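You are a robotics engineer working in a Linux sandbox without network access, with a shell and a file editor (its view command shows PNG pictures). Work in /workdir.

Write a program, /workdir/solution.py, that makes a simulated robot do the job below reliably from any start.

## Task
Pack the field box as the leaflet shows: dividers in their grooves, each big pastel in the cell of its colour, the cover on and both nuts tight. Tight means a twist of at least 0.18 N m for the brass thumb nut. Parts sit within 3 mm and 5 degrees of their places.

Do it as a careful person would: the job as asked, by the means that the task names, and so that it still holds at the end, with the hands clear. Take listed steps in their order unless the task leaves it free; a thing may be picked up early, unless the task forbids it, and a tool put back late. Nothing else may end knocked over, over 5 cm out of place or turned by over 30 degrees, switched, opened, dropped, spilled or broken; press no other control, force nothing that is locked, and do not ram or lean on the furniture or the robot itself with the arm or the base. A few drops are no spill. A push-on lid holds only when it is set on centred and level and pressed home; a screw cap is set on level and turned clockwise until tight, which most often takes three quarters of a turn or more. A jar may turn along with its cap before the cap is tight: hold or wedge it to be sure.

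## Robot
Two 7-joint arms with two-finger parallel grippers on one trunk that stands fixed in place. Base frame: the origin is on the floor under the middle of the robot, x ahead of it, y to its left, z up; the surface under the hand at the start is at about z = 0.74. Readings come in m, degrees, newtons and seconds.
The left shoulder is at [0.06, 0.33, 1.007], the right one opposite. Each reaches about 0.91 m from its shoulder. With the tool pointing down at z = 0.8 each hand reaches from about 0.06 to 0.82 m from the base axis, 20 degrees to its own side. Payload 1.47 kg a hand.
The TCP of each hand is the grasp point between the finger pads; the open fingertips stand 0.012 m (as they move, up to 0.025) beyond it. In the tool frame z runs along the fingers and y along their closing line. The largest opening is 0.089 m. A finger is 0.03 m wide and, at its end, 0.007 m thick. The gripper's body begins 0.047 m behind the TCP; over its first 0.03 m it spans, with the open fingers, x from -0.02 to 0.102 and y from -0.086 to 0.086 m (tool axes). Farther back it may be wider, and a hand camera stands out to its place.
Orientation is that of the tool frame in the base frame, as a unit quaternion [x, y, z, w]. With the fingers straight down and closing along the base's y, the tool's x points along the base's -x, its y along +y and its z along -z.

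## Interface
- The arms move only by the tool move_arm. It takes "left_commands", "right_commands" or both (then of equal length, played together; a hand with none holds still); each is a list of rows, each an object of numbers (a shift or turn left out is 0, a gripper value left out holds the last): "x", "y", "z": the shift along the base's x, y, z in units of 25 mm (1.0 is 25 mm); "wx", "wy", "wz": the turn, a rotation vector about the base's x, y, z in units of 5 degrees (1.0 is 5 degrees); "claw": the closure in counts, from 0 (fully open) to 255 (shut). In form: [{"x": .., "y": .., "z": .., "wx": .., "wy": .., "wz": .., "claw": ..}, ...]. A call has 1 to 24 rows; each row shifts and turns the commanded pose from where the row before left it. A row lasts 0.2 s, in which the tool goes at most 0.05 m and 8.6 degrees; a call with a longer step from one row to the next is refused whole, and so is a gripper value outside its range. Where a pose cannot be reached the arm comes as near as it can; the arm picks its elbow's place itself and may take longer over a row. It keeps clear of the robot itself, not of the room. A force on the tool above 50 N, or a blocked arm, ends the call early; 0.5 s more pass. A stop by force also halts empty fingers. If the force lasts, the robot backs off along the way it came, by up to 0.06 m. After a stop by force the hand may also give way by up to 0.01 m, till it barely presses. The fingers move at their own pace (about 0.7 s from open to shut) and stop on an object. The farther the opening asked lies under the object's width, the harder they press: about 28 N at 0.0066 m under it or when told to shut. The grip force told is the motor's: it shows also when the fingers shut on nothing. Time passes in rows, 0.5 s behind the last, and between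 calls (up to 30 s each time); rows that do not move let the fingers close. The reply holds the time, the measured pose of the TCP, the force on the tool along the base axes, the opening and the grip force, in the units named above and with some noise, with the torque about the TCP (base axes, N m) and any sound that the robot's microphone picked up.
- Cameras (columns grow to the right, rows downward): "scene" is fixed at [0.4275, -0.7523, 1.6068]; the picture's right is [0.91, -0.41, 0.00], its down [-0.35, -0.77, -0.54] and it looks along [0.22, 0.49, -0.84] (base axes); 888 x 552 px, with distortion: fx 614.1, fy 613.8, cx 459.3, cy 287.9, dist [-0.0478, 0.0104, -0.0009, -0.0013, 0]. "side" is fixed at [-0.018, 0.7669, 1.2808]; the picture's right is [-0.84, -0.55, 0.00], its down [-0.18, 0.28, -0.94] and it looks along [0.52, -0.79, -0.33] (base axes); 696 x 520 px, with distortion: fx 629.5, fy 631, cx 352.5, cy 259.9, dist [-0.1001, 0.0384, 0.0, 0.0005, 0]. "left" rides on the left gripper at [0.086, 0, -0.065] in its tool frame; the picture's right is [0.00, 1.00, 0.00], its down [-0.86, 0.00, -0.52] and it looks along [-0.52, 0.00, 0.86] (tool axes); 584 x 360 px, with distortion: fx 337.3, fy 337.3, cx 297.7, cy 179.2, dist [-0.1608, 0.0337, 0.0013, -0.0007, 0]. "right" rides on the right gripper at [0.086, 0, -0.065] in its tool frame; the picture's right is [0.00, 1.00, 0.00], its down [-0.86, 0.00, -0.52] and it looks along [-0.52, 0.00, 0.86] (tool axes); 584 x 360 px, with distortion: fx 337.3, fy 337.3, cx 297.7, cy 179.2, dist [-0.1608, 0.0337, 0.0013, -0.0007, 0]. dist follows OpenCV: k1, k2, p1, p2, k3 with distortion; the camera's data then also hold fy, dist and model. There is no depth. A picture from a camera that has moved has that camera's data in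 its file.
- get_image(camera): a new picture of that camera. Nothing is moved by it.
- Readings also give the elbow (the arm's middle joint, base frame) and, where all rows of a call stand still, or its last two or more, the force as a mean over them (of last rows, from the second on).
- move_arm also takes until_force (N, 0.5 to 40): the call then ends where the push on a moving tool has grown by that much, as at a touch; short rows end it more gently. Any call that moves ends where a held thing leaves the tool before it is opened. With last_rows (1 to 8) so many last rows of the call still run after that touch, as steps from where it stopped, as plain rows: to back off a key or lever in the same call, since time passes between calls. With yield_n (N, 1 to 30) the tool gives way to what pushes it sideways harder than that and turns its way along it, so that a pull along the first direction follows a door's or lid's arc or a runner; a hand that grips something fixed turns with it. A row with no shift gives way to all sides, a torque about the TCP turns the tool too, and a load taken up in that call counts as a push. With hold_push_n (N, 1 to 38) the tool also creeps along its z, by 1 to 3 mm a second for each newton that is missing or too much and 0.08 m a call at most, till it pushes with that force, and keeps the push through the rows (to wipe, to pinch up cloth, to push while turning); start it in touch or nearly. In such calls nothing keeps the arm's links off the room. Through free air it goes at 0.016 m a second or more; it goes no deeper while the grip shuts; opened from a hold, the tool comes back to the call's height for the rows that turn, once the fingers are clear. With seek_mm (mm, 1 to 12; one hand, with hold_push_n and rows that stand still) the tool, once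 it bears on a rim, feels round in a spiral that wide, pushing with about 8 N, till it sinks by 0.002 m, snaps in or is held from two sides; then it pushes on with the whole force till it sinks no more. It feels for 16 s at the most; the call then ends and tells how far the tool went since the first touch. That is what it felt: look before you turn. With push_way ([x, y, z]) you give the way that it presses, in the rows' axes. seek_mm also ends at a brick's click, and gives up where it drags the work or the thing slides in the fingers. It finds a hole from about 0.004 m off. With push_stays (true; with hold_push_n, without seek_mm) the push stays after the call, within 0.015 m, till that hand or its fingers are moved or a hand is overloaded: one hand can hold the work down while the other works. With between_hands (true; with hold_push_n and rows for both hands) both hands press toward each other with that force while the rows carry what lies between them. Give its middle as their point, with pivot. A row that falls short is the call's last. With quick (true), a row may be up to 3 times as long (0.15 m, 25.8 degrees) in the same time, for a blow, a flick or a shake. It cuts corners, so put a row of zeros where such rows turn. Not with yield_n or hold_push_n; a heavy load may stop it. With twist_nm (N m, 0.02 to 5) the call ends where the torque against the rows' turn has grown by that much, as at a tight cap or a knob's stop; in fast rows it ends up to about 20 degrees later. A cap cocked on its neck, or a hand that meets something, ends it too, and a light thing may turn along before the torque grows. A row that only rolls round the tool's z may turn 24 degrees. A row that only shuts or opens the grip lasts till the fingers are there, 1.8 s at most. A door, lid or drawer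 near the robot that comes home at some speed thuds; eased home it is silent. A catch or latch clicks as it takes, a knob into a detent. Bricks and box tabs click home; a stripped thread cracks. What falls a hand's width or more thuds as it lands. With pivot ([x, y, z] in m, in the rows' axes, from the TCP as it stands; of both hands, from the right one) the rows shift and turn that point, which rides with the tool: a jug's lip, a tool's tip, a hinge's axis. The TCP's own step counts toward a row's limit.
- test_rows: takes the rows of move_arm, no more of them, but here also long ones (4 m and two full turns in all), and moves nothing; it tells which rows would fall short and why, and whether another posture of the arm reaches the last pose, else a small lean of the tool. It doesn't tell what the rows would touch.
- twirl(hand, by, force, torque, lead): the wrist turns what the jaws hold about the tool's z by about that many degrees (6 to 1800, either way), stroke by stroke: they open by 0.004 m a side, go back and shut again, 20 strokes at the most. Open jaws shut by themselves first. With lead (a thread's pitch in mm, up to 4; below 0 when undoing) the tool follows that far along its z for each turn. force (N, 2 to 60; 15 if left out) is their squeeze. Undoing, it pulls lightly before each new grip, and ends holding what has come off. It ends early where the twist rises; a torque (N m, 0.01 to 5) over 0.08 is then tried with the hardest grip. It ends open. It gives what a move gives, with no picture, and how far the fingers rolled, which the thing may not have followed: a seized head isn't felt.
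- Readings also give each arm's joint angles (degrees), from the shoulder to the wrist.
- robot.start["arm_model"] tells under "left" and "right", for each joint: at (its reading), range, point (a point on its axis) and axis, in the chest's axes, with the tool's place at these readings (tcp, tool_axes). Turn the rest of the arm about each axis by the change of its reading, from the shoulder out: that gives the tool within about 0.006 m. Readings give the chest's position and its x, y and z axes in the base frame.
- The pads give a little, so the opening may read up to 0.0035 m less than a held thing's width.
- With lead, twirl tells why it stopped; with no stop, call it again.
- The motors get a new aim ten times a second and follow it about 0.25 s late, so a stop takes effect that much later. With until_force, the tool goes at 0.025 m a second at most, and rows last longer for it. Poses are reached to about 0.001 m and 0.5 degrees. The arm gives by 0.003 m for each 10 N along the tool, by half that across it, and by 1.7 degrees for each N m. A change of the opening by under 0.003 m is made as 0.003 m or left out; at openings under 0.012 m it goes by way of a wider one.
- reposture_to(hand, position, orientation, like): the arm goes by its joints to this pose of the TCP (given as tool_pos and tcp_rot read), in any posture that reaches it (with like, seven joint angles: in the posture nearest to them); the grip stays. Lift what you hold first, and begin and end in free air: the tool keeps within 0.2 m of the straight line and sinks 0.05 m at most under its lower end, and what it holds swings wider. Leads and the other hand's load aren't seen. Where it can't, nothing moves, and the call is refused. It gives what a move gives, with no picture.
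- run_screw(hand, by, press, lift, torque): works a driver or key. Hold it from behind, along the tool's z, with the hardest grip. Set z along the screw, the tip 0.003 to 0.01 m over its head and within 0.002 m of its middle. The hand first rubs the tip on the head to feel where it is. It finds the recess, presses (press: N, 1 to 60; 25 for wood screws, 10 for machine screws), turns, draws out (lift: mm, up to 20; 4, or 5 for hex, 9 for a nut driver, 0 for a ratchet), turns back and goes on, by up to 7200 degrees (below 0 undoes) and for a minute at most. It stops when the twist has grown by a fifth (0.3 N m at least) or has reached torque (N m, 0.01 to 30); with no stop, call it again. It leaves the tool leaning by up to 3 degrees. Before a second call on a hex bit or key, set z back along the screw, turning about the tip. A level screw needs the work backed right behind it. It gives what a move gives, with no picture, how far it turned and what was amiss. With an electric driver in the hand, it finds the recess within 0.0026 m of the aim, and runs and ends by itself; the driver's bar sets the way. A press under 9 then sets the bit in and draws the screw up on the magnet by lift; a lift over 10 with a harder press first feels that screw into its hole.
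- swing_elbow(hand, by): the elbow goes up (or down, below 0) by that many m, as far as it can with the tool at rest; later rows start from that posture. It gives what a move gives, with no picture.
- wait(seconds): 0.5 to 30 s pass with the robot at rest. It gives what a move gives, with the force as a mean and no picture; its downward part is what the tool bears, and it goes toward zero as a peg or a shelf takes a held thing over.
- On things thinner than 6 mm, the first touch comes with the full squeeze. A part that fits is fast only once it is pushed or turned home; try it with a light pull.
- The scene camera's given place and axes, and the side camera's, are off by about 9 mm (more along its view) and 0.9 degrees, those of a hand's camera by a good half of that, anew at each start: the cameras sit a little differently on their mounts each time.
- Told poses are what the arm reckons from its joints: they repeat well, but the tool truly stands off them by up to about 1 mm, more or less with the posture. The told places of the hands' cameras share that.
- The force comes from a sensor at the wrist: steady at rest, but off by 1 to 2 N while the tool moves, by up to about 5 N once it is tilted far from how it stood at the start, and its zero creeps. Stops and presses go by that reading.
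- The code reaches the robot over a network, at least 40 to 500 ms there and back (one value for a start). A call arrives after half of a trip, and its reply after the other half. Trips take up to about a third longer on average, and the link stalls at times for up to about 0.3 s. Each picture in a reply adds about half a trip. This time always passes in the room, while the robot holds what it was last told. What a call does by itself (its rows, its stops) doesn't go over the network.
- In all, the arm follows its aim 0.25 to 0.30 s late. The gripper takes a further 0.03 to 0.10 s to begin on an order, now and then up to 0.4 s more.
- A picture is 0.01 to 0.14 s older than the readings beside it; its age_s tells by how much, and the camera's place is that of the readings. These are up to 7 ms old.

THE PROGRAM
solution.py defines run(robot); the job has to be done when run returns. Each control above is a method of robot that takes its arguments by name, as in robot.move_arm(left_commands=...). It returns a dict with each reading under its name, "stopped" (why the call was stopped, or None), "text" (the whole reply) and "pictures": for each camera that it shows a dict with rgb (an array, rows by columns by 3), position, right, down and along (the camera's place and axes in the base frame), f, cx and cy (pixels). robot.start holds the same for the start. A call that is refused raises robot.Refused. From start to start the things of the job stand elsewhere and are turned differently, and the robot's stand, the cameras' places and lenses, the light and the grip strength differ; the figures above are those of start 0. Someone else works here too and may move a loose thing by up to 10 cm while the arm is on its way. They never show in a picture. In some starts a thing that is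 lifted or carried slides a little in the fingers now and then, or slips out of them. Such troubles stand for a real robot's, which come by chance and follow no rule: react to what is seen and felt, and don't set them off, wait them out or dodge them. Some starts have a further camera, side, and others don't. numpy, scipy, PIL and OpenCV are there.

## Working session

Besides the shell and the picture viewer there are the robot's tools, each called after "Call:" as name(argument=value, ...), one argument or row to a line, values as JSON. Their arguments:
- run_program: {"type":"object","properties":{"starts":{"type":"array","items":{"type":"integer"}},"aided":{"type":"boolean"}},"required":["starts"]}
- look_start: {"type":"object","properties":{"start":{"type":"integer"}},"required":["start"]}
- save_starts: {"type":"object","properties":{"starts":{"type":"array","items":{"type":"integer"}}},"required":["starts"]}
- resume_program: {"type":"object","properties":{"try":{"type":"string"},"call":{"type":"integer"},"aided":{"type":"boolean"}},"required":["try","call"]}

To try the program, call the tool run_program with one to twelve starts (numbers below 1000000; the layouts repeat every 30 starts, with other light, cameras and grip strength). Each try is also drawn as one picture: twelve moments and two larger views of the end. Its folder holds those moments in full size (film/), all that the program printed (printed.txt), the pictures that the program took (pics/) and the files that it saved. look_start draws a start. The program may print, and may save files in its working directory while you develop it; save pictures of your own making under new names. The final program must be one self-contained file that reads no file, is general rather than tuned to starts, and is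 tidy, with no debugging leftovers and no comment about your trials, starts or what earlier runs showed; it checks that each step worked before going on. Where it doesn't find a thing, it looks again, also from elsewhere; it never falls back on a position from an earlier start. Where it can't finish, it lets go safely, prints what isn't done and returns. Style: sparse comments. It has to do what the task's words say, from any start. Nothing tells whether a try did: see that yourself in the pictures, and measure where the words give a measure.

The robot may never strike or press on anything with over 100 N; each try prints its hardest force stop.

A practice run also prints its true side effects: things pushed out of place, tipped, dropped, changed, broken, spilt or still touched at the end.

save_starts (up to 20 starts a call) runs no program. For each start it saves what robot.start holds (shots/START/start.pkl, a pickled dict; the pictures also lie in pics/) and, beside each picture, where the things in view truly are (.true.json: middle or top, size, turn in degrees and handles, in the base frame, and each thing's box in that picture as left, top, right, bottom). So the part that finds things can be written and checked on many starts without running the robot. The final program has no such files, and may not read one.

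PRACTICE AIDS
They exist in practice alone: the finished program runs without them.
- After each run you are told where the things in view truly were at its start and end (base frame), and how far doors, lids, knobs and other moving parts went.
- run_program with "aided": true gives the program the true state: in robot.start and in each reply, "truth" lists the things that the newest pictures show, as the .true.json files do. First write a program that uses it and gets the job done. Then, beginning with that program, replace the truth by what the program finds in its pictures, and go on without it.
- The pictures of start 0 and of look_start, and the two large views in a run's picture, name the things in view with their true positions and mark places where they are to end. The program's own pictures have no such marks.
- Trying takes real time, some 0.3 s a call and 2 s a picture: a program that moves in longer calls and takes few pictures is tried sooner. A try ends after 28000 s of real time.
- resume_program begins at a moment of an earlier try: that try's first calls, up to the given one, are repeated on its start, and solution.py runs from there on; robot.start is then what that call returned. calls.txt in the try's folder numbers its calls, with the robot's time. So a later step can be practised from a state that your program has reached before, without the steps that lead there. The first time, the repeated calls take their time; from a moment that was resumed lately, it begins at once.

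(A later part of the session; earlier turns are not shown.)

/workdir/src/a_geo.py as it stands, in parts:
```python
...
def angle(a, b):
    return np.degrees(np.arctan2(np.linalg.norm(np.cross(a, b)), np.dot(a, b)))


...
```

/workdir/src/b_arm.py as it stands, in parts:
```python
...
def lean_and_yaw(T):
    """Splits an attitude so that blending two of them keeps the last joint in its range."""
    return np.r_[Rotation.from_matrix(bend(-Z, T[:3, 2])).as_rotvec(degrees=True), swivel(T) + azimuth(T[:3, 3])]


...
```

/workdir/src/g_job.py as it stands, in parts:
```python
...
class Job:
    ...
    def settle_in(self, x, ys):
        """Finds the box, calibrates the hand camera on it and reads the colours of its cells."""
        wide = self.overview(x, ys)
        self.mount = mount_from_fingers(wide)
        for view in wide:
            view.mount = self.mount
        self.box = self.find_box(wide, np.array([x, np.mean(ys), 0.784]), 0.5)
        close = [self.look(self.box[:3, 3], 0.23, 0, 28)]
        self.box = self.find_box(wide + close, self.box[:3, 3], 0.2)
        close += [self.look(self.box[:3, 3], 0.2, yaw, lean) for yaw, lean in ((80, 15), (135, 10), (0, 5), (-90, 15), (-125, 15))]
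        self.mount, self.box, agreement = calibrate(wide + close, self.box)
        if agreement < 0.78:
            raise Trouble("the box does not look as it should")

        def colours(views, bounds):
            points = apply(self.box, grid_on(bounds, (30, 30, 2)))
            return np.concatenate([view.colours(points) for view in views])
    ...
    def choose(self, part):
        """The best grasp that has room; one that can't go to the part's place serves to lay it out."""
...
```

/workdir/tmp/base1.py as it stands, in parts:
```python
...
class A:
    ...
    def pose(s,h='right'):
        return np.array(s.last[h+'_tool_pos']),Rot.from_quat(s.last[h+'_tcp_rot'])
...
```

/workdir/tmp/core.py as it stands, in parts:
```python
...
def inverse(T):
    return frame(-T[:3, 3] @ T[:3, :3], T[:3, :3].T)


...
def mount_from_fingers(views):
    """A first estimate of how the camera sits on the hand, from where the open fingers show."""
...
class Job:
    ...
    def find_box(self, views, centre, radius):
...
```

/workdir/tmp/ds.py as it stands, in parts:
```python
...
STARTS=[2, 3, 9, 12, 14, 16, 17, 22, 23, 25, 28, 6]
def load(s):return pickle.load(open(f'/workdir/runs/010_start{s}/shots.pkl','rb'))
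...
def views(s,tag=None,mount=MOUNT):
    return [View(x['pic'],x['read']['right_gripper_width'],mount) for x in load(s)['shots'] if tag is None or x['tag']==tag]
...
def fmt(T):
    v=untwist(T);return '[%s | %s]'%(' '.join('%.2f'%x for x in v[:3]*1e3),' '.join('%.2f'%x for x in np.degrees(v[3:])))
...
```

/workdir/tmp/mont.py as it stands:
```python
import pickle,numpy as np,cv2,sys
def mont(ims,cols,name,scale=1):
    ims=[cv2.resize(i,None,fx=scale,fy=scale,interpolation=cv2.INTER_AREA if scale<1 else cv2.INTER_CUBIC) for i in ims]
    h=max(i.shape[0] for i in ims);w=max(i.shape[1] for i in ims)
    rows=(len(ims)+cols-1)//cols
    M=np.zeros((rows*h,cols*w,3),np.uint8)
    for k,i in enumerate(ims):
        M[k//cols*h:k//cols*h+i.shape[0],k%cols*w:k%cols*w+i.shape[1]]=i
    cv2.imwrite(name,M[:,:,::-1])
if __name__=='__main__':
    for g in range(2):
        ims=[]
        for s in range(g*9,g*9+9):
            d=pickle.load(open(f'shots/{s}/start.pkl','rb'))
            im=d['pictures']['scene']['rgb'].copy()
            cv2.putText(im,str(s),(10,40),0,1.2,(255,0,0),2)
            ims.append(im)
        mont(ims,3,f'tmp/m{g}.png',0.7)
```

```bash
        solids = [(self.box, bounds) for bounds in (PACKING_BOARD, BATTENS, *WALLS, *STUDS)]
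        for part in self.parts:
            if part.pose is not None:
                solids += part.solids()[len(part.bulk) * (part is skip):]
        return solids

    # ---- finding the parts

    def sight(self, part, views, centre, radius):
        """Seeks the part near a place and measures its pose; tells whether it is there."""
        others = [(T, bounds) for other in self.parts if other is not part and other.pose is not None
                  for T, bounds in other.solids()[-1 if other is self.cover else 0:]]
        centre = np.r_[centre[:2], self.box[2, 3] + BOARD + part.rise]
        found = [f for view in views for f in view.scan(part.mask(view), centre, radius, part.size, part.yaws, 6)]
        results = []
        for score, T in sorted(found, key=lambda f: -f[0]):
            place = T[:3, 3]
            if (score < 0.35 or len(results) == 4 or within(self.box, BATTENS, place, -5 * MM)
                    or apply(inverse(self.box), place)[0] > PACKING_BOARD[1, 0] + 5 * MM
                    or any(within(*other, place, 4 * MM) for other in others)):
                continue
            T, agreement = part.measure(views, T)
            results.append((score * agreement ** 2, agreement, T))
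        _, agreement, T = max(results, key=lambda r: r[0], default=(0, 0, None))
        if agreement < 0.45:
            return False
        part.pose = T
        return True

    def sight_all(self, views):
        loose = [part for part in self.parts if not part.done]
        for part in loose:
            part.pose = None
        for part in loose:
            self.sight(part, views, apply(self.box, (-0.1, 0, 0)), 0.55)

    def locate(self, part):
        """Measures the part from close by, seeking it from afar when it is not where it was."""
        x, y = self.box[:2, 3]
        searches = [(x - 0.1, (y - 0.3, y, y + 0.27)), (x - 0.2, (y + 0.2, y - 0.1, y - 0.4)), (x - 0.04, (y - 0.4, y - 0.15, y + 0.15))]
        for _ in range(7):
            if part.pose is None and searches:
                self.sight_all(self.overview(*searches.pop(0)))
            if part.pose is None:
                continue
            before = part.pose
            views = self.stereo(before)
            if not self.sight(part, views, before[:3, 3], 0.04) and not self.sight(part, views, before[:3, 3], 0.15):
                part.pose = None
            elif apart(before, part.pose) < 20 * MM:
                for other in self.pastels + self.nuts:
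                    if other is not part and not other.done and other.pose is not None and apart(other.pose, part.pose) < 85 * MM:
                        self.sight(other, views, other.pose[:3, 3], 0.04)
                return views
        raise Trouble("it is not in sight")

    def in_place(self, part):
        """Looks whether the part sits at its place."""
        views = self.stereo(self.box @ part.target)
        covers = [(self.box, WALLS)]
        if part is not self.cover and part not in self.nuts:
            self.refit_box(views)
        target = self.box @ part.target
        T, agreement = part.follow(views, target, np.minimum(4 * part.slack, spread(6, 8)) * (part.slack < 1) + 1e-5, (14, 9, 6, 4, 3, 2.5), covers=covers)
        part.pose = T if agreement > 0.45 else None
        return agreement > 0.45 and (np.abs(untwist(inverse(target) @ T)) < part.slack).all()

    # ---- taking a part

    def goal(self, part, tool):
        """The pose of the part at its place that suits a hand holding it like this."""
        poses = [turned(self.box @ part.target, flip) for flip in part.flips]
        poses = [T for T in poses if reachable(T @ tool) and reachable(shifted(T @ tool, 30 * MM * Z))]
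        return min(poses, key=lambda T: abs(swivel(T @ tool) + 20), default=None)

    def choose(self, part):
        """The best grasp that has room; one that can't go to the part's place serves to lay it out."""
        near = [(T, b) for T, b in self.solids(part) + [(self.box, CRADLES)] if within(T, b, part.pose[:3, 3], 0.13)]
        relief, options = Relief(self.box, near), []
        for pose, way in part.grasps():
            T = pose @ way.tool
            if T[2, 2] < -0.4:
                options.append((way.cost + abs(wrapped(heading(T[:3, 0]) - azimuth(T[:3, 3]))) / 300, T, way))
        fallback = None
        for cost, T, way in sorted(options, key=lambda option: option[0]):
            if fallback and cost > fallback[0] + 4:
                break
            if not reachable(T) or not reachable(T @ frame(-50 * MM * Z)) or relief.room(T, way.opening, way.width) < 0.8 * MM:
                continue
            if way.final and self.goal(part, way.tool) is not None:
                return T, way
            fallback = fallback or (cost, T, way._replace(final=False))
        if not fallback:
            raise Trouble("the fingers have no room round it")
        return fallback[1:]

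    def take(self, part):
        arm = self.arm
        self.locate(part)
        T, way = self.choose(part)
        self.go(T @ frame(-50 * MM * Z), way.opening)
        seen, agreement = part.follow([self.view()], part.pose, spread((4, 4, 0.01), (0.01, 0.01, 3)), (10, 6, 4, 2.5))
        if agreement < 0.4 or apart(seen, part.pose) > 3 * MM:
            raise Trouble("it has moved")
        arm.feel(T @ frame(-8 * MM * Z), 6, 5 * MM)
        if arm.feel(T, 3, 1.5 * MM):
            if apart(arm.T, T) > 3.5 * MM:
                raise Trouble("the fingers met something")
            arm.rise(MM)
        arm.grip(0)
        if abs(arm.width - way.width + MM) > 3.5 * MM:
            arm.grip(way.opening)
            raise Trouble("the fingers did not close on it")
        arm.holding, self.load = arm.width, (part, way)
        pose = T @ inverse(way.tool)
        self.held = inverse(arm.T) @ pose
        self.held = frame(self.held[:3, 3] * (1, 0, 1), inverse(way.tool)[:3, :3]) if way.final else self.held
        if isinstance(part, Divider) and part.home is None:
            part.home = pose
        arm.rise(14 * MM, 4 * MM)
        return way

    def check_hold(self, part):
        """Measures how the part lies in the fingers now."""
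        view = self.view()
        T, agreement = part.follow([view], view.tool @ self.held, part.play, (14, 9, 6, 4, 3, 2.5))
        if agreement < 0.4:
            raise Trouble("it does not lie in the fingers as it should")
        self.held = inverse(view.tool) @ T
        return view, [(T, part.bulk)]

    def release(self, opening):
        part, _ = self.load
        part.pose, self.load = self.arm.T @ self.held, None
        self.arm.grip(opening)
        self.arm.move(self.arm.T @ frame(-28 * MM * Z), step=7 * MM)

    def lay_out(self):
        """Sets the held part down on a free spot of the board, as level as the hand allows."""
        part, way = self.load
        relief = Relief(self.box, self.solids(part) + [(self.box, CRADLES)])
        spots = apply(self.box, grid_on(block((-175, -95), (-330, 330), (-33, -33)), (9, 45, 2))[::2])
        spots = spots[relief.heights(spots, 38 * MM) < spots[:, 2] + MM]
        spots = sorted(spots, key=lambda spot: np.linalg.norm(spot - self.arm.T[:3, 3]))
        level = Rotation.from_matrix(part.levelling(self.arm.T @ self.held)).as_rotvec(degrees=True)
        for share, spot, yaw in itertools.product(np.linspace(1, 0, 11), spots[::3], (90, -90, 60, -60, 0, 120, -120)):
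            turn = spin(level, share) @ self.arm.T[:3, :3]
            turn = spin(Z, azimuth(spot) + yaw + 90 - heading(turn[:, 1])) @ turn
            if turn[2, 0] < -0.52 or turn[2, 2] > -0.5:
                continue
            T = frame(spot - turn @ self.held[:3, 3], turn)
            T[2, 3] += spot[2] - apply(T @ self.held, part.shape.points)[:, 2].min()
            room = relief.room(T, way.opening, way.width)
            if room > -6 * MM and reachable(T) and reachable(shifted(T, 70 * MM * Z)):
                T = shifted(T, max(-room, 0) * Z)
                self.go(shifted(T, 12 * MM * Z))
                self.arm.feel(shifted(T, -4 * MM * Z))
                return self.release(way.opening)
        raise Trouble("there is no free spot to set it down")

    # ---- putting the parts in place

    def hover(self, part, way, height):
        """Brings the part over its place and looks at both; returns the hand's pose that puts it there."""
        self.go(shifted(self.goal(part, way.tool) @ inverse(self.held), height * Z))
        view, covers = self.check_hold(part)
        if part is not self.cover and part not in self.nuts:
            self.refit_box([view], covers)
        return view, covers

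    def sink(self, part, way, entry, pitch, tries=14):
        """Lowers the part to its place; where it meets a rim it is lifted a little and tried next to it."""
        arm, clear = self.arm, entry
        goal = self.goal(part, way.tool) @ inverse(self.held)
        for offset in spiral(tries, pitch):
            T = shifted(goal, goal[:3, :3] @ offset * (1, 1, 0))
            for gap in (5 * MM, 2 * MM):
                arm.move(shifted(T, (clear + gap) * Z), step=3 * MM)
            arm.feel(shifted(T, -3 * MM * Z), 2.2, 0.9 * MM)
            clear = arm.T[2, 3] - goal[2, 3]
            if clear < 2 * MM:
                return
        raise Trouble("it does not go in")

    def put_divider(self, part, way):
        self.hover(part, way, 36 * MM)
        self.sink(part, way, 25.5 * MM, 0.25 * MM)
        self.release(14 * MM)

    def put_pastel(self, part, way):
        self.hover(part, way, 38 * MM)
        T = self.goal(part, way.tool) @ inverse(self.held)
        ribs = np.concatenate([grid_on(bounds, (2, 2, 2)) for bounds in hand_blocks(way.width)[1::3]])
        T = shifted(T, (self.box[2, 3] + MM - apply(T, ribs)[:, 2].min()) * Z)
        self.arm.move(shifted(T, 20 * MM * Z), step=4 * MM)
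        if self.arm.feel(T, 3, 1.5 * MM) and apart(self.arm.T, T) > 3 * MM:
            raise Trouble("it does not go into its cell")
        self.release(26 * MM)

    def put_cover(self, part, way):
        self.hover(part, way, 28 * MM)
        self.sink(part, way, 19.5 * MM, 0.5 * MM)
        self.release(OPEN)

    def put_nut(self, part, way):
        arm = self.arm
        view, covers = self.hover(part, way, 38 * MM)
        stud = frame(apply(self.box, part.target[:3, 3] * (1, 1, 0)))
        stud, agreement = fit([view], STUD, stud, spread((2, 2, 0.01), 0.001), (8, 5, 3, 2.5), covers=covers)
        T = frame(stud[:3, 3] + 19 * MM * Z, attitude(azimuth(stud[:3, 3]) - 20))
        T = shifted(T, 7.5 * MM * Z - T[:3, :3] @ self.held[:3, 3])
        for gap in (8 * MM, 3 * MM):
            arm.move(shifted(T, gap * Z), step=3 * MM)
        arm.feel(shifted(T, -14 * MM * Z))
        self.load = arm.holding = None
        for _ in range(6):
            stopped = arm.note(self.robot.twirl(hand="right", by=720, torque=0.25, lead=1.0))
            if stopped:
                break
            arm.move(frame(np.r_[stud[:2, 3], arm.T[2, 3]], T[:3, :3]), step=2 * MM)
        arm.rise(28 * MM, 7 * MM)

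    def recover(self):
        """Lets go safely of what the hand holds and gets it clear."""
        if self.load and self.arm.holding:
            part, way = self.load
            if isinstance(part, (Pastel, Nut)):
                self.lay_out()
            else:
                self.go(shifted(part.pose @ inverse(self.held), 20 * MM * Z))
                self.arm.feel(shifted(part.pose @ inverse(self.held), -2 * MM * Z))
                self.release(way.opening)
        if self.load:
            self.load[0].pose = self.load = None
        self.arm.rise(max(self.safe_height - self.arm.T[2, 3], 0))

    def pack(self, part, put):
        if self.arm.contorted():
            self.arm.move(shifted(self.arm.T, max(0.95 - self.arm.T[2, 3], 0) * Z))
            self.arm.unfold()
        for _ in range(4):
            way = self.take(part)
            if way.final:
                put(part, way)
                part.done = self.in_place(part)
                return
            self.lay_out()

    def work(self):
        self.arm.park_left()
        self.arm.unfold()
        self.settle_in(0.63, (-0.55, -0.25, 0.05))
        for parts, put in ((self.long, self.put_divider), (self.shorts, self.put_divider), (self.pastels, self.put_pastel),
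                           ([self.cover], self.put_cover), (self.nuts, self.put_nut)):
            for _, part in itertools.product(range(4), parts):
                if not part.done:
                    try:
                        self.pack(part, put)
                    except Trouble as trouble:
                        print(f"{part.name}: {trouble}")
                        self.recover()
            if not all(part.done for part in parts):
                return


def run(robot):
    job = Job(robot)
    job.work()
    print("Not done:", [part.name for part in job.parts if not part.done])
E
cat > tmp/dev.py <<'E'


import pickle, time, traceback
_LOG = open('log.txt', 'w')
def LOG(*a):
    print(*a, file=_LOG, flush=True)
def F(T):
    v = untwist(T); return '[%s|%s]' % (' '.join('%.1f' % x for x in v[:3] * 1e3), ' '.join('%.1f' % x for x in np.degrees(v[3:])))
def P(T):
    v = lean_and_yaw(T); return '[%s|%.1f %.1f %.1f]' % (' '.join('%.1f' % x for x in T[:3, 3] * 1e3), v[0], v[1], v[3])
def O(T):
    return 'None' if T is None else '(%s y%.1f p%.1f t%.1f)' % (' '.join('%.1f' % x for x in T[:3, 3] * 1e3), heading(T[:3, 0]), 90 - angle(T[:3, 0], Z), angle(T[:3, 2], Z))
REC = dict(views=[], events=[])
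class Proxy:
    def __init__(s, r): s.r = r; s.start = r.start; s.Refused = r.Refused; s.n = 0; s.truth = None
    def __getattr__(s, k):
        def f(**a):
            s.n += 1; r = getattr(s.r, k)(**a)
            if r.get('truth') and k == 'get_image': s.truth = r['truth']['things'] if isinstance(r['truth'], dict) else r['truth']
            if k == 'get_image':
                p = dict(r['pictures']['right']); p['png'] = cv2.imencode('.png', p.pop('rgb'))[1]
                REC['views'].append(dict(call=s.n, pic=p, truth=s.truth, width=JOB.arm.width)); LOG('      %d view %d' % (s.n, len(REC['views']) - 1))
            elif k != 'move_arm': LOG('      %d %s %s t=%.0f' % (s.n, k, r.get('stopped'), r.get('time_s', 0)), r['right_tool_pos'], [l for l in r['text'].split('\n') if 'roll' in l or 'strok' in l or 'sound' in l or 'heard' in l], r.get('right_torque'))
            elif r.get('stopped') and 'as was asked' not in r['stopped']: LOG('      %d STOP' % s.n, r['stopped'])
            for l in r.get('text', '').split('\n'):
                if 'sound' in l or 'heard' in l or 'microph' in l: LOG('      %d HEARD' % s.n, l)
            return r
        return f
def truth_of(part):
    tr = [t for t in JOB.robot.truth or [] if part.name in t['name'] and 'yaw' in t]
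    if not tr: return ''
    T = JOB.arm.T @ JOB.held if JOB.load and JOB.load[0] is part else part.pose
    if T is None: return str([(t['centre'], t['yaw'], t['tilt']) for t in tr])
    t = min(tr, key=lambda t: np.linalg.norm(t['centre'] - T[:3, 3]))
    c = T[:3, 3] + T[:3, 2] * (-.0125 if 'div' in part.name else .0105 if 'cover' in part.name else 0)
    return 'ERR(%s y%.1f tilt%.0f)' % (' '.join('%.1f' % x for x in (c - t['centre']) * 1e3), wrapped(heading(T[:3, 0]) - t['yaw'], 90), t['tilt'])
def wrap(cls, name, post):
    old = getattr(cls, name)
    def f(s, *a, **k):
        try: r = old(s, *a, **k)
        except Trouble as e:
            if not hasattr(e, 'said'): LOG('  !! %s: %s' % (name, e)); e.said = 1
            raise
        post(s, r, *a, **k); return r
    setattr(cls, name, f)
_fit = fit
LAST = [0]
def fit(views, shape, guess, *a, **k):
    T, q = _fit(views, shape, guess, *a, **k); LAST[0] = q
    if shape is STUD: LOG('   stud', F(inverse(guess) @ T), '%.2f' % q)
    return T, q
def _mv(s, r, T, width=None, step=0.03, **o):
    e = s.T[:3, 3] - T[:3, 3]; d = np.degrees(untwist(s.T @ inverse(T))[3:])
    if o or step < .0035 or np.linalg.norm(e) > .0025 or np.abs(d).max() > 1.5:
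        LOG('    %d %s %s e %s %s F %s T %s w %.1f %s' % (s.robot.n, 'feel' if o else 'move', P(s.T), np.round(e * 1e3, 1), np.round(d, 1), s.reply['right_ft_force'], s.reply['right_torque'], s.width * 1e3, 'TOUCH' if r else ''), np.int32(s.reply['right_joint angles']) if np.linalg.norm(e) > .0025 and not o else '')
wrap(Arm, 'move', _mv)
wrap(Arm, 'grip', lambda s, r, w: LOG('    %d grip %.1f -> %.1f %s' % (s.robot.n, w * 1e3, s.width * 1e3, s.reply['right_grasp_force'])))
def ev(kind, part, T): REC['events'].append(dict(kind=kind, name=part.name, T=T, view=len(REC['views']) - 1, box=JOB.box))
wrap(Job, 'settle_in', lambda s, r, *a: (LOG('box', O(s.box), 'mount', F(inverse(MOUNT) @ s.mount), s.light, [p.colour for p in s.pastels]), REC.update(mount=s.mount, light=s.light, box=s.box)))
wrap(Job, 'sight_all', lambda s, r, *a: LOG('all', *['%s %s;' % (p.name[:6], O(p.pose)) for p in s.parts if not p.done]))
wrap(Job, 'locate', lambda s, r, p: (LOG('  located', p.name, O(p.pose), truth_of(p)), ev('located', p, p.pose)))
wrap(Job, 'choose', lambda s, r, p: LOG('  chose %.2f' % r[1].cost, P(r[0]), 'rel', P(r[1].tool), r[1][2:], np.int32(s.arm.reply['right_joint angles'])))
wrap(Job, 'refit_box', lambda s, r, *a: LOG('   box', O(s.box), '%.2f' % LAST[0]))
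_ch = Job.check_hold
def check_hold(s, p, *a):
    H = s.held
    try: return _ch(s, p, *a)
    finally: LOG('   held', F(inverse(H) @ s.held), '%.2f' % LAST[0], truth_of(p)); ev('held', p, s.arm.T @ s.held)
Job.check_hold = check_hold
wrap(Job, 'in_place', lambda s, r, p: (LOG('  in place', p.name, r, F(inverse(s.box @ p.target) @ p.pose) if p.pose is not None else None, '%.2f' % LAST[0], truth_of(p)), ev('placed', p, p.pose)))
for n in ('take', 'lay_out', 'sink', 'recover', 'put_pastel', 'put_nut'): wrap(Job, n, lambda *a, **k: None)
_pack = Job.pack
def pack(s, part, *a):
    LOG('== %s call %d t=%.0f' % (part.name, s.robot.n, s.arm.reply['time_s'])); return _pack(s, part, *a)
Job.pack = pack
_init = Job.__init__
def init(s, r):
    global JOB
    JOB = s; _init(s, r)
    if OPTS.get('no_nuts'): s.put_nut = lambda p, w: (s.hover(p, w, .038), s.lay_out(), setattr(p, 'fake', 1)); old = s.in_place; s.in_place = lambda p: hasattr(p, 'fake') or old(p)
Job.__init__ = init
_run = run
def run(robot):
    try: _run(Proxy(robot))
    except Exception: LOG(traceback.format_exc()); print(traceback.format_exc()[-300:])
    finally: LOG('END t=%.0f cpu=%.0f' % (JOB.arm.reply['time_s'], time.process_time()), [p.name for p in JOB.parts if not p.done]); pickle.dump(REC, open('rec.pkl', 'wb'))
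E
cat > tmp/build.sh <<'E'
#!/bin/bash
# build.sh [dev options] | final
cd /workdir; cat src/[a-z]_*.py > tmp/core.py
if [ "$1" == final ]; then cp tmp/core.py solution.py; else (cat tmp/core.py; echo; echo "OPTS = dict($1)"; cat tmp/dev.py) > solution.py; fi
E
bash tmp/build.sh no_nuts=1; cd tmp; python3 - <<'E'
from ds import *
import time
class R:
    start=pickle.load(open('/workdir/shots/0/start.pkl','rb'))
for s in (2,17,23,25):
    V=views(s);j=Job(R);t0=time.time()
    it=iter(V[:4]+V[5:10])
    def look(*a):
        v=next(it);v.mount=j.mount;v.light=j.light;return v
    j.look=look
    j.settle_in(.6,(-.5,-.22,.05));print(s,fmt(j.box),j.light,[p.colour for p in j.pastels],'%.1f'%(time.time()-t0))
    tr=load(s)['truth']
    for p in j.parts:
        if p.pose is None:print('  ',p.name,None);continue
        t=min([t for t in tr if p.name in t['name']],key=lambda t:np.linalg.norm(t['centre']-p.pose[:3,3]));t0=time.time()
        try:T,w=j.choose(p);c='%.1f %s %s %s'%(w.cost,np.round(lean_and_yaw(T)),w.opening,w.final)
        except Trouble as e:c=e
        print('  ',p.name,np.round((p.pose[:3,3]-t['centre'])*1e3),round(angle(p.pose[:3,2],Z)),t['tilt'],c,'%.1f'%(time.time()-t0))
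E
```

```text
Traceback (most recent call last):
  File "<stdin>", line 11, in <module>
  File "/workdir/tmp/core.py", line 832, in settle_in
    raise Trouble("the box does not look as it should")
core.Trouble: the box does not look as it should
```

```bash
cd /workdir/tmp; wc -l core.py; cat > t13.py <<'E'
from ds import *
import time,core
M=pickle.load(open('cal.pkl','rb'))
class R:
    start=pickle.load(open('/workdir/shots/0/start.pkl','rb'))
for s in STARTS:
    V=views(s);j=Job(R);t0=time.time();m=mount_from_fingers(V[:3])
    for v in V:v.mount=m
    a=j.find_box(V[:3],np.array([.6,-.22,.784]),.5);b=j.find_box(V[:4],a[:3,3],.2);c=j.find_box(V[3:4],a[:3,3],.2)
    print(s,fmt(inverse(M[s][1])@a),fmt(inverse(M[s][1])@b),fmt(inverse(M[s][1])@c),'%.1f'%(time.time()-t0))
E
python3 t13.py
```

```text
1128 core.py
2 [-0.13 -24.39 -0.70 | 0.00 -0.01 0.09] [0.01 -24.25 -0.72 | 0.00 -0.01 0.04] [0.06 -0.34 -0.78 | 0.00 -0.01 0.04] 6.5
3 [1.52 -4.52 -1.01 | -0.00 -0.00 -0.84] [1.21 -4.53 -0.88 | -0.00 0.00 -0.79] [1.17 -1.31 -0.81 | -0.00 -0.00 -0.82] 6.6
9 [0.47 2.20 0.24 | 0.01 0.00 0.15] [0.16 2.14 0.22 | 0.01 0.00 0.15] [0.01 0.18 -0.68 | 0.01 0.00 0.16] 6.9
12 [-1.46 -1.02 -1.36 | 0.00 0.00 0.18] [-0.60 -0.71 -0.86 | 0.01 0.00 0.30] [-0.47 -0.45 -0.68 | 0.00 0.00 0.29] 7.4
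14 [-0.24 0.72 -1.76 | -0.00 -0.00 0.59] [-0.30 -0.75 -0.21 | -0.00 -0.00 0.48] [-0.29 -1.06 -0.48 | -0.00 0.00 0.48] 6.9
16 [-0.61 -0.78 -1.35 | -0.00 -0.00 0.03] [-0.75 -1.03 -0.41 | -0.00 0.00 -0.17] [-0.77 -1.09 -0.18 | -0.00 0.00 -0.22] 7.3
17 [0.32 1.99 -0.38 | -0.00 0.00 0.27] [-0.89 1.68 0.01 | -0.00 0.00 0.39] [-0.82 0.42 -0.06 | -0.00 0.00 0.45] 7.2
22 [1.31 2.93 1.14 | 0.00 -0.01 0.26] [1.13 2.47 0.82 | 0.00 -0.01 0.22] [1.02 1.72 0.20 | 0.00 -0.01 0.32] 6.8
23 [0.42 0.04 -0.63 | 0.00 0.00 -0.31] [0.11 0.21 -0.37 | 0.01 0.00 -0.28] [0.03 0.40 -0.20 | 0.00 0.00 -0.31] 7.0
25 [1.58 -0.88 -1.18 | 0.01 -0.00 -0.07] [0.76 -0.90 -0.07 | 0.01 0.00 -0.11] [0.55 -1.04 -0.04 | 0.00 -0.00 0.00] 7.0
28 [0.87 -1.80 -0.75 | 0.00 -0.00 -0.03] [0.32 -0.96 -0.11 | 0.00 0.00 0.10] [0.13 -0.32 -0.11 | -0.00 -0.00 -0.03] 6.7
6 [-0.72 1.00 -0.44 | 0.00 -0.01 0.45] [-0.26 0.34 -0.44 | -0.00 -0.01 0.40] [-0.22 -0.05 -0.58 | 0.00 -0.01 0.43] 7.1
```

```bash
cd /workdir; sed -i 's/self.box = self.find_box(wide + close, self.box\[:3, 3\], 0.2)/self.box = self.find_box(close, self.box[:3, 3], 0.2)/' src/g_job.py; bash tmp/build.sh no_nuts=1; cd tmp; cat > t14.py <<'E'
from ds import *
import time
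class R:
    start=pickle.load(open('/workdir/shots/0/start.pkl','rb'))
for s in map(int,sys.argv[1:]):
    V=views(s);j=Job(R);t0=time.time()
    it=iter(V[:4]+V[5:10])
    def look(*a):
        v=next(it);v.mount=j.mount;v.light=j.light;return v
    j.look=look
    j.settle_in(.6,(-.5,-.22,.05));print(s,fmt(j.box),j.light,[p.colour for p in j.pastels],'%.1f'%(time.time()-t0))
    tr=load(s)['truth']
    for p in j.parts:
        if p.pose is None:print('  ',p.name,None);continue
        t=min([t for t in tr if p.name in t['name']],key=lambda t:np.linalg.norm(t['centre']-p.pose[:3,3]));t0=time.time()
        try:T,w=j.choose(p);c='%.1f %s %s %s'%(w.cost,np.round(lean_and_yaw(T)),w.opening,w.final)
        except Trouble as e:c=e
        print('  ',p.name,np.round((p.pose[:3,3]-t['centre'])*1e3),round(angle(p.pose[:3,2],Z)),t['tilt'],c,'%.1f'%(time.time()-t0))
E
python3 t14.py 2 17 23 25
```

```text
2 [730.05 -199.50 783.39 | -0.00 0.01 -0.02] (array([127.905975, 130.73222 , 133.385   ], dtype=float32), np.float32(1.0940869)) ['green', 'teal', 'blue', 'purple', 'yellow', 'orange', 'red', 'brown'] 44.3
   cover [ -1.   0. -13.] 1 0 0.0 [ -1. -22.   0.  -0.] 0.089 True 0.0
   green pastel [-2.  0. -2.] 20 19 0.4 [ -1.  -4.   0. -18.] 0.034 False 0.1
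   teal pastel [ 0.  1. -3.] 1 0 1.4 [-0. -5.  0. -0.] 0.034 True 0.1
   blue pastel [-0.  0. -5.] 28 24 0.3 [40. -4.  0. 84.] 0.034 True 0.1
   purple pastel [ 1.  1. -2.] 0 0 0.6 [-0.  0.  0.  0.] 0.034 True 0.1
   yellow pastel [-1.  1. -2.] 1 0 0.0 [ 0. -1.  0. 18.] 0.034 True 0.1
   orange pastel [ 0.  2. -3.] 4 8 the fingers have no room round it 0.5
   red pastel [ 1.  0. -2.] 1 0 0.0 [  0.   1.   0. -12.] 0.034 True 0.1
   brown pastel [ 5.  1. -6.] 4 0 the fingers have no room round it 0.7
   long divider None
   short divider [-1.  1. 12.] 0 0 0.4 [ -4.   0.   0. -90.] 0.02 True 0.0
   short divider [ 29. 244.  12.] 0 0 0.0 [-0.  0.  0. 90.] 0.02 True 0.0
   short divider None
   nut [-1.  1. -1.] 23 23 5.2 [-2. 19.  0.  5.] 0.031 False 0.2
   nut [-1.  0. -0.] 0 0 0.0 [-0.  0.  0. 15.] 0.038 False 0.4
17 [680.93 -301.12 783.85 | 0.00 -0.00 -0.07] (array([112.74684, 116.60768, 114.7323 ], dtype=float32), np.float32(1.1648868)) ['green', 'teal', 'blue', 'purple', 'yellow', 'orange', 'red', 'brown'] 45.7
   cover [  1.  -1. -11.] 0 0 0.0 [ -0. -22.   0.  -0.] 0.089 True 0.0
   green pastel [-0. -3. -2.] 10 0 1.3 [  4.   1.   0. -77.] 0.034 True 0.1
   teal pastel [ 1. -1. -2.] 0 9 1.4 [ 1. -6.  0. 14.] 0.034 True 0.1
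   blue pastel [ 0. -1.  0.] 15 0 0.5 [-0. -3.  0. -4.] 0.034 True 0.1
   purple pastel [-1. -1. -0.] 0 0 0.0 [-0. -0.  0. -8.] 0.034 True 0.1
   yellow pastel None
   orange pastel [-2. -2. -4.] 10 0 0.7 [   4.   -2.    0. -118.] 0.034 True 0.1
   red pastel [-1. -2. -2.] 11 29 1.3 [  5.  -0.   0. -95.] 0.034 True 0.1
   brown pastel [-1. -3. -4.] 12 0 0.3 [  0.   0.   0. -85.] 0.034 True 0.1
   long divider None
   short divider [ -15. -245.   13.] 0 0 0.0 [-0.  0.  0. 90.] 0.02 True 0.0
   short divider [ 1. -1. 13.] 0 0 0.0 [ 0. -0.  0. 90.] 0.02 True 0.0
   short divider [ 1. -1. 13.] 0 0 0.0 [ 0.  0.  0. 90.] 0.02 True 0.0
   nut [-4. -5. -4.] 32 0 4.1 [-3.  2.  0. 47.] 0.038 False 0.2
   nut [-0. -1. -0.] 0 0 0.0 [  0.   0.   0. -15.] 0.038 True 0.0
23 [681.61 -251.15 783.48 | -0.00 -0.00 -0.12] (array([156.43124, 151.1802 , 151.28806], dtype=float32), np.float32(1.3063256)) ['green', 'teal', 'blue', 'purple', 'yellow', 'orange', 'red', 'brown'] 44.6
   cover [  1.  -1. -11.] 0 0 0.0 [  4. -21.   0.  11.] 0.089 True 0.0
   green pastel [-0. -1. -0.] 2 0 0.0 [ 1. -1.  0. 50.] 0.034 True 0.1
   teal pastel [ 1. -2. -2.] 1 0 0.6 [ 0.  1.  0. -0.] 0.034 True 0.1
   blue pastel [ 1. -2. -3.] 0 0 1.2 [  0.   0.   0. -14.] 0.034 True 0.1
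   purple pastel [-0. -2. -2.] 4 0 0.6 [ 4. -1.  0. 76.] 0.034 True 0.1
   yellow pastel [ 1. -0. -0.] 6 0 0.0 [  6.   0.   0. -88.] 0.034 True 0.1
   orange pastel [-3.  3. 11.] 16 175 0.7 [ -2.  -9.   0. -14.] 0.034 False 0.1
   red pastel [ 1. -1. -2.] 0 0 0.0 [-0.  0.  0. 33.] 0.034 True 0.1
   brown pastel [ 2. -5. -6.] 13 9 the fingers have no room round it 1.2
   long divider [ 236. -180.   13.] 0 0 the fingers have no room round it 0.0
   short divider [ 1. -1. 12.] 0 0 0.0 [-0. -0.  0. 90.] 0.02 True 0.0
   short divider [ 1. -0. 12.] 0 0 0.0 [-0.  0.  0. 90.] 0.02 True 0.0
   short divider [ 221. -246.   12.] 0 0 the fingers have no room round it 0.0
   nut [-3. -4. -5.] 23 0 3.9 [-1.  1.  0. 42.] 0.038 False 0.2
   nut [ 1. -1. -1.] 0 0 0.0 [-0.  0.  0. 15.] 0.038 True 0.0
25 [680.83 -250.54 783.36 | -0.01 -0.00 0.00] (array([116.23521, 114.33333, 121.47919], dtype=float32), np.float32(1.1724415)) ['green', 'teal', 'blue', 'purple', 'yellow', 'orange', 'red', 'brown'] 42.9
   cover [ -0.   1. -10.] 0 0 0.0 [ -0. -22.   0.   0.] 0.089 True 0.0
   green pastel [-13.  15.   3.] 3 25 0.0 [ 0. -3.  0.  0.] 0.034 True 0.1
   teal pastel [ 2. -0. -7.] 0 0 the fingers have no room round it 2.1
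   blue pastel [ 3. -4. -9.] 14 0 the fingers have no room round it 0.4
   purple pastel [ 1. -1. -4.] 1 0 1.8 [ 0.  1.  0. -0.] 0.034 True 0.1
   yellow pastel [-1. -2. -1.] 5 3 8.8 [ -6.   5.   0. -92.] 0.07200000000000001 False 0.6
   orange pastel [-0.  1. -2.] 17 31 0.8 [ 6. -6.  0. 44.] 0.034 True 0.1
   red pastel [ 1.  1. -1.] 14 0 0.2 [ 6. -2.  0. 67.] 0.034 True 0.1
   brown pastel [-1. -1. -8.] 6 0 the fingers have no room round it 1.2
   long divider None
   short divider None
   short divider None
   short divider None
   nut [-4. -1. -4.] 22 0 1.9 [-0.  1.  0. 20.] 0.038 False 0.1
   nut [ 1.  1. -2.] 15 0 0.3 [ 0. -1.  0. 25.] 0.038 False 0.1
```

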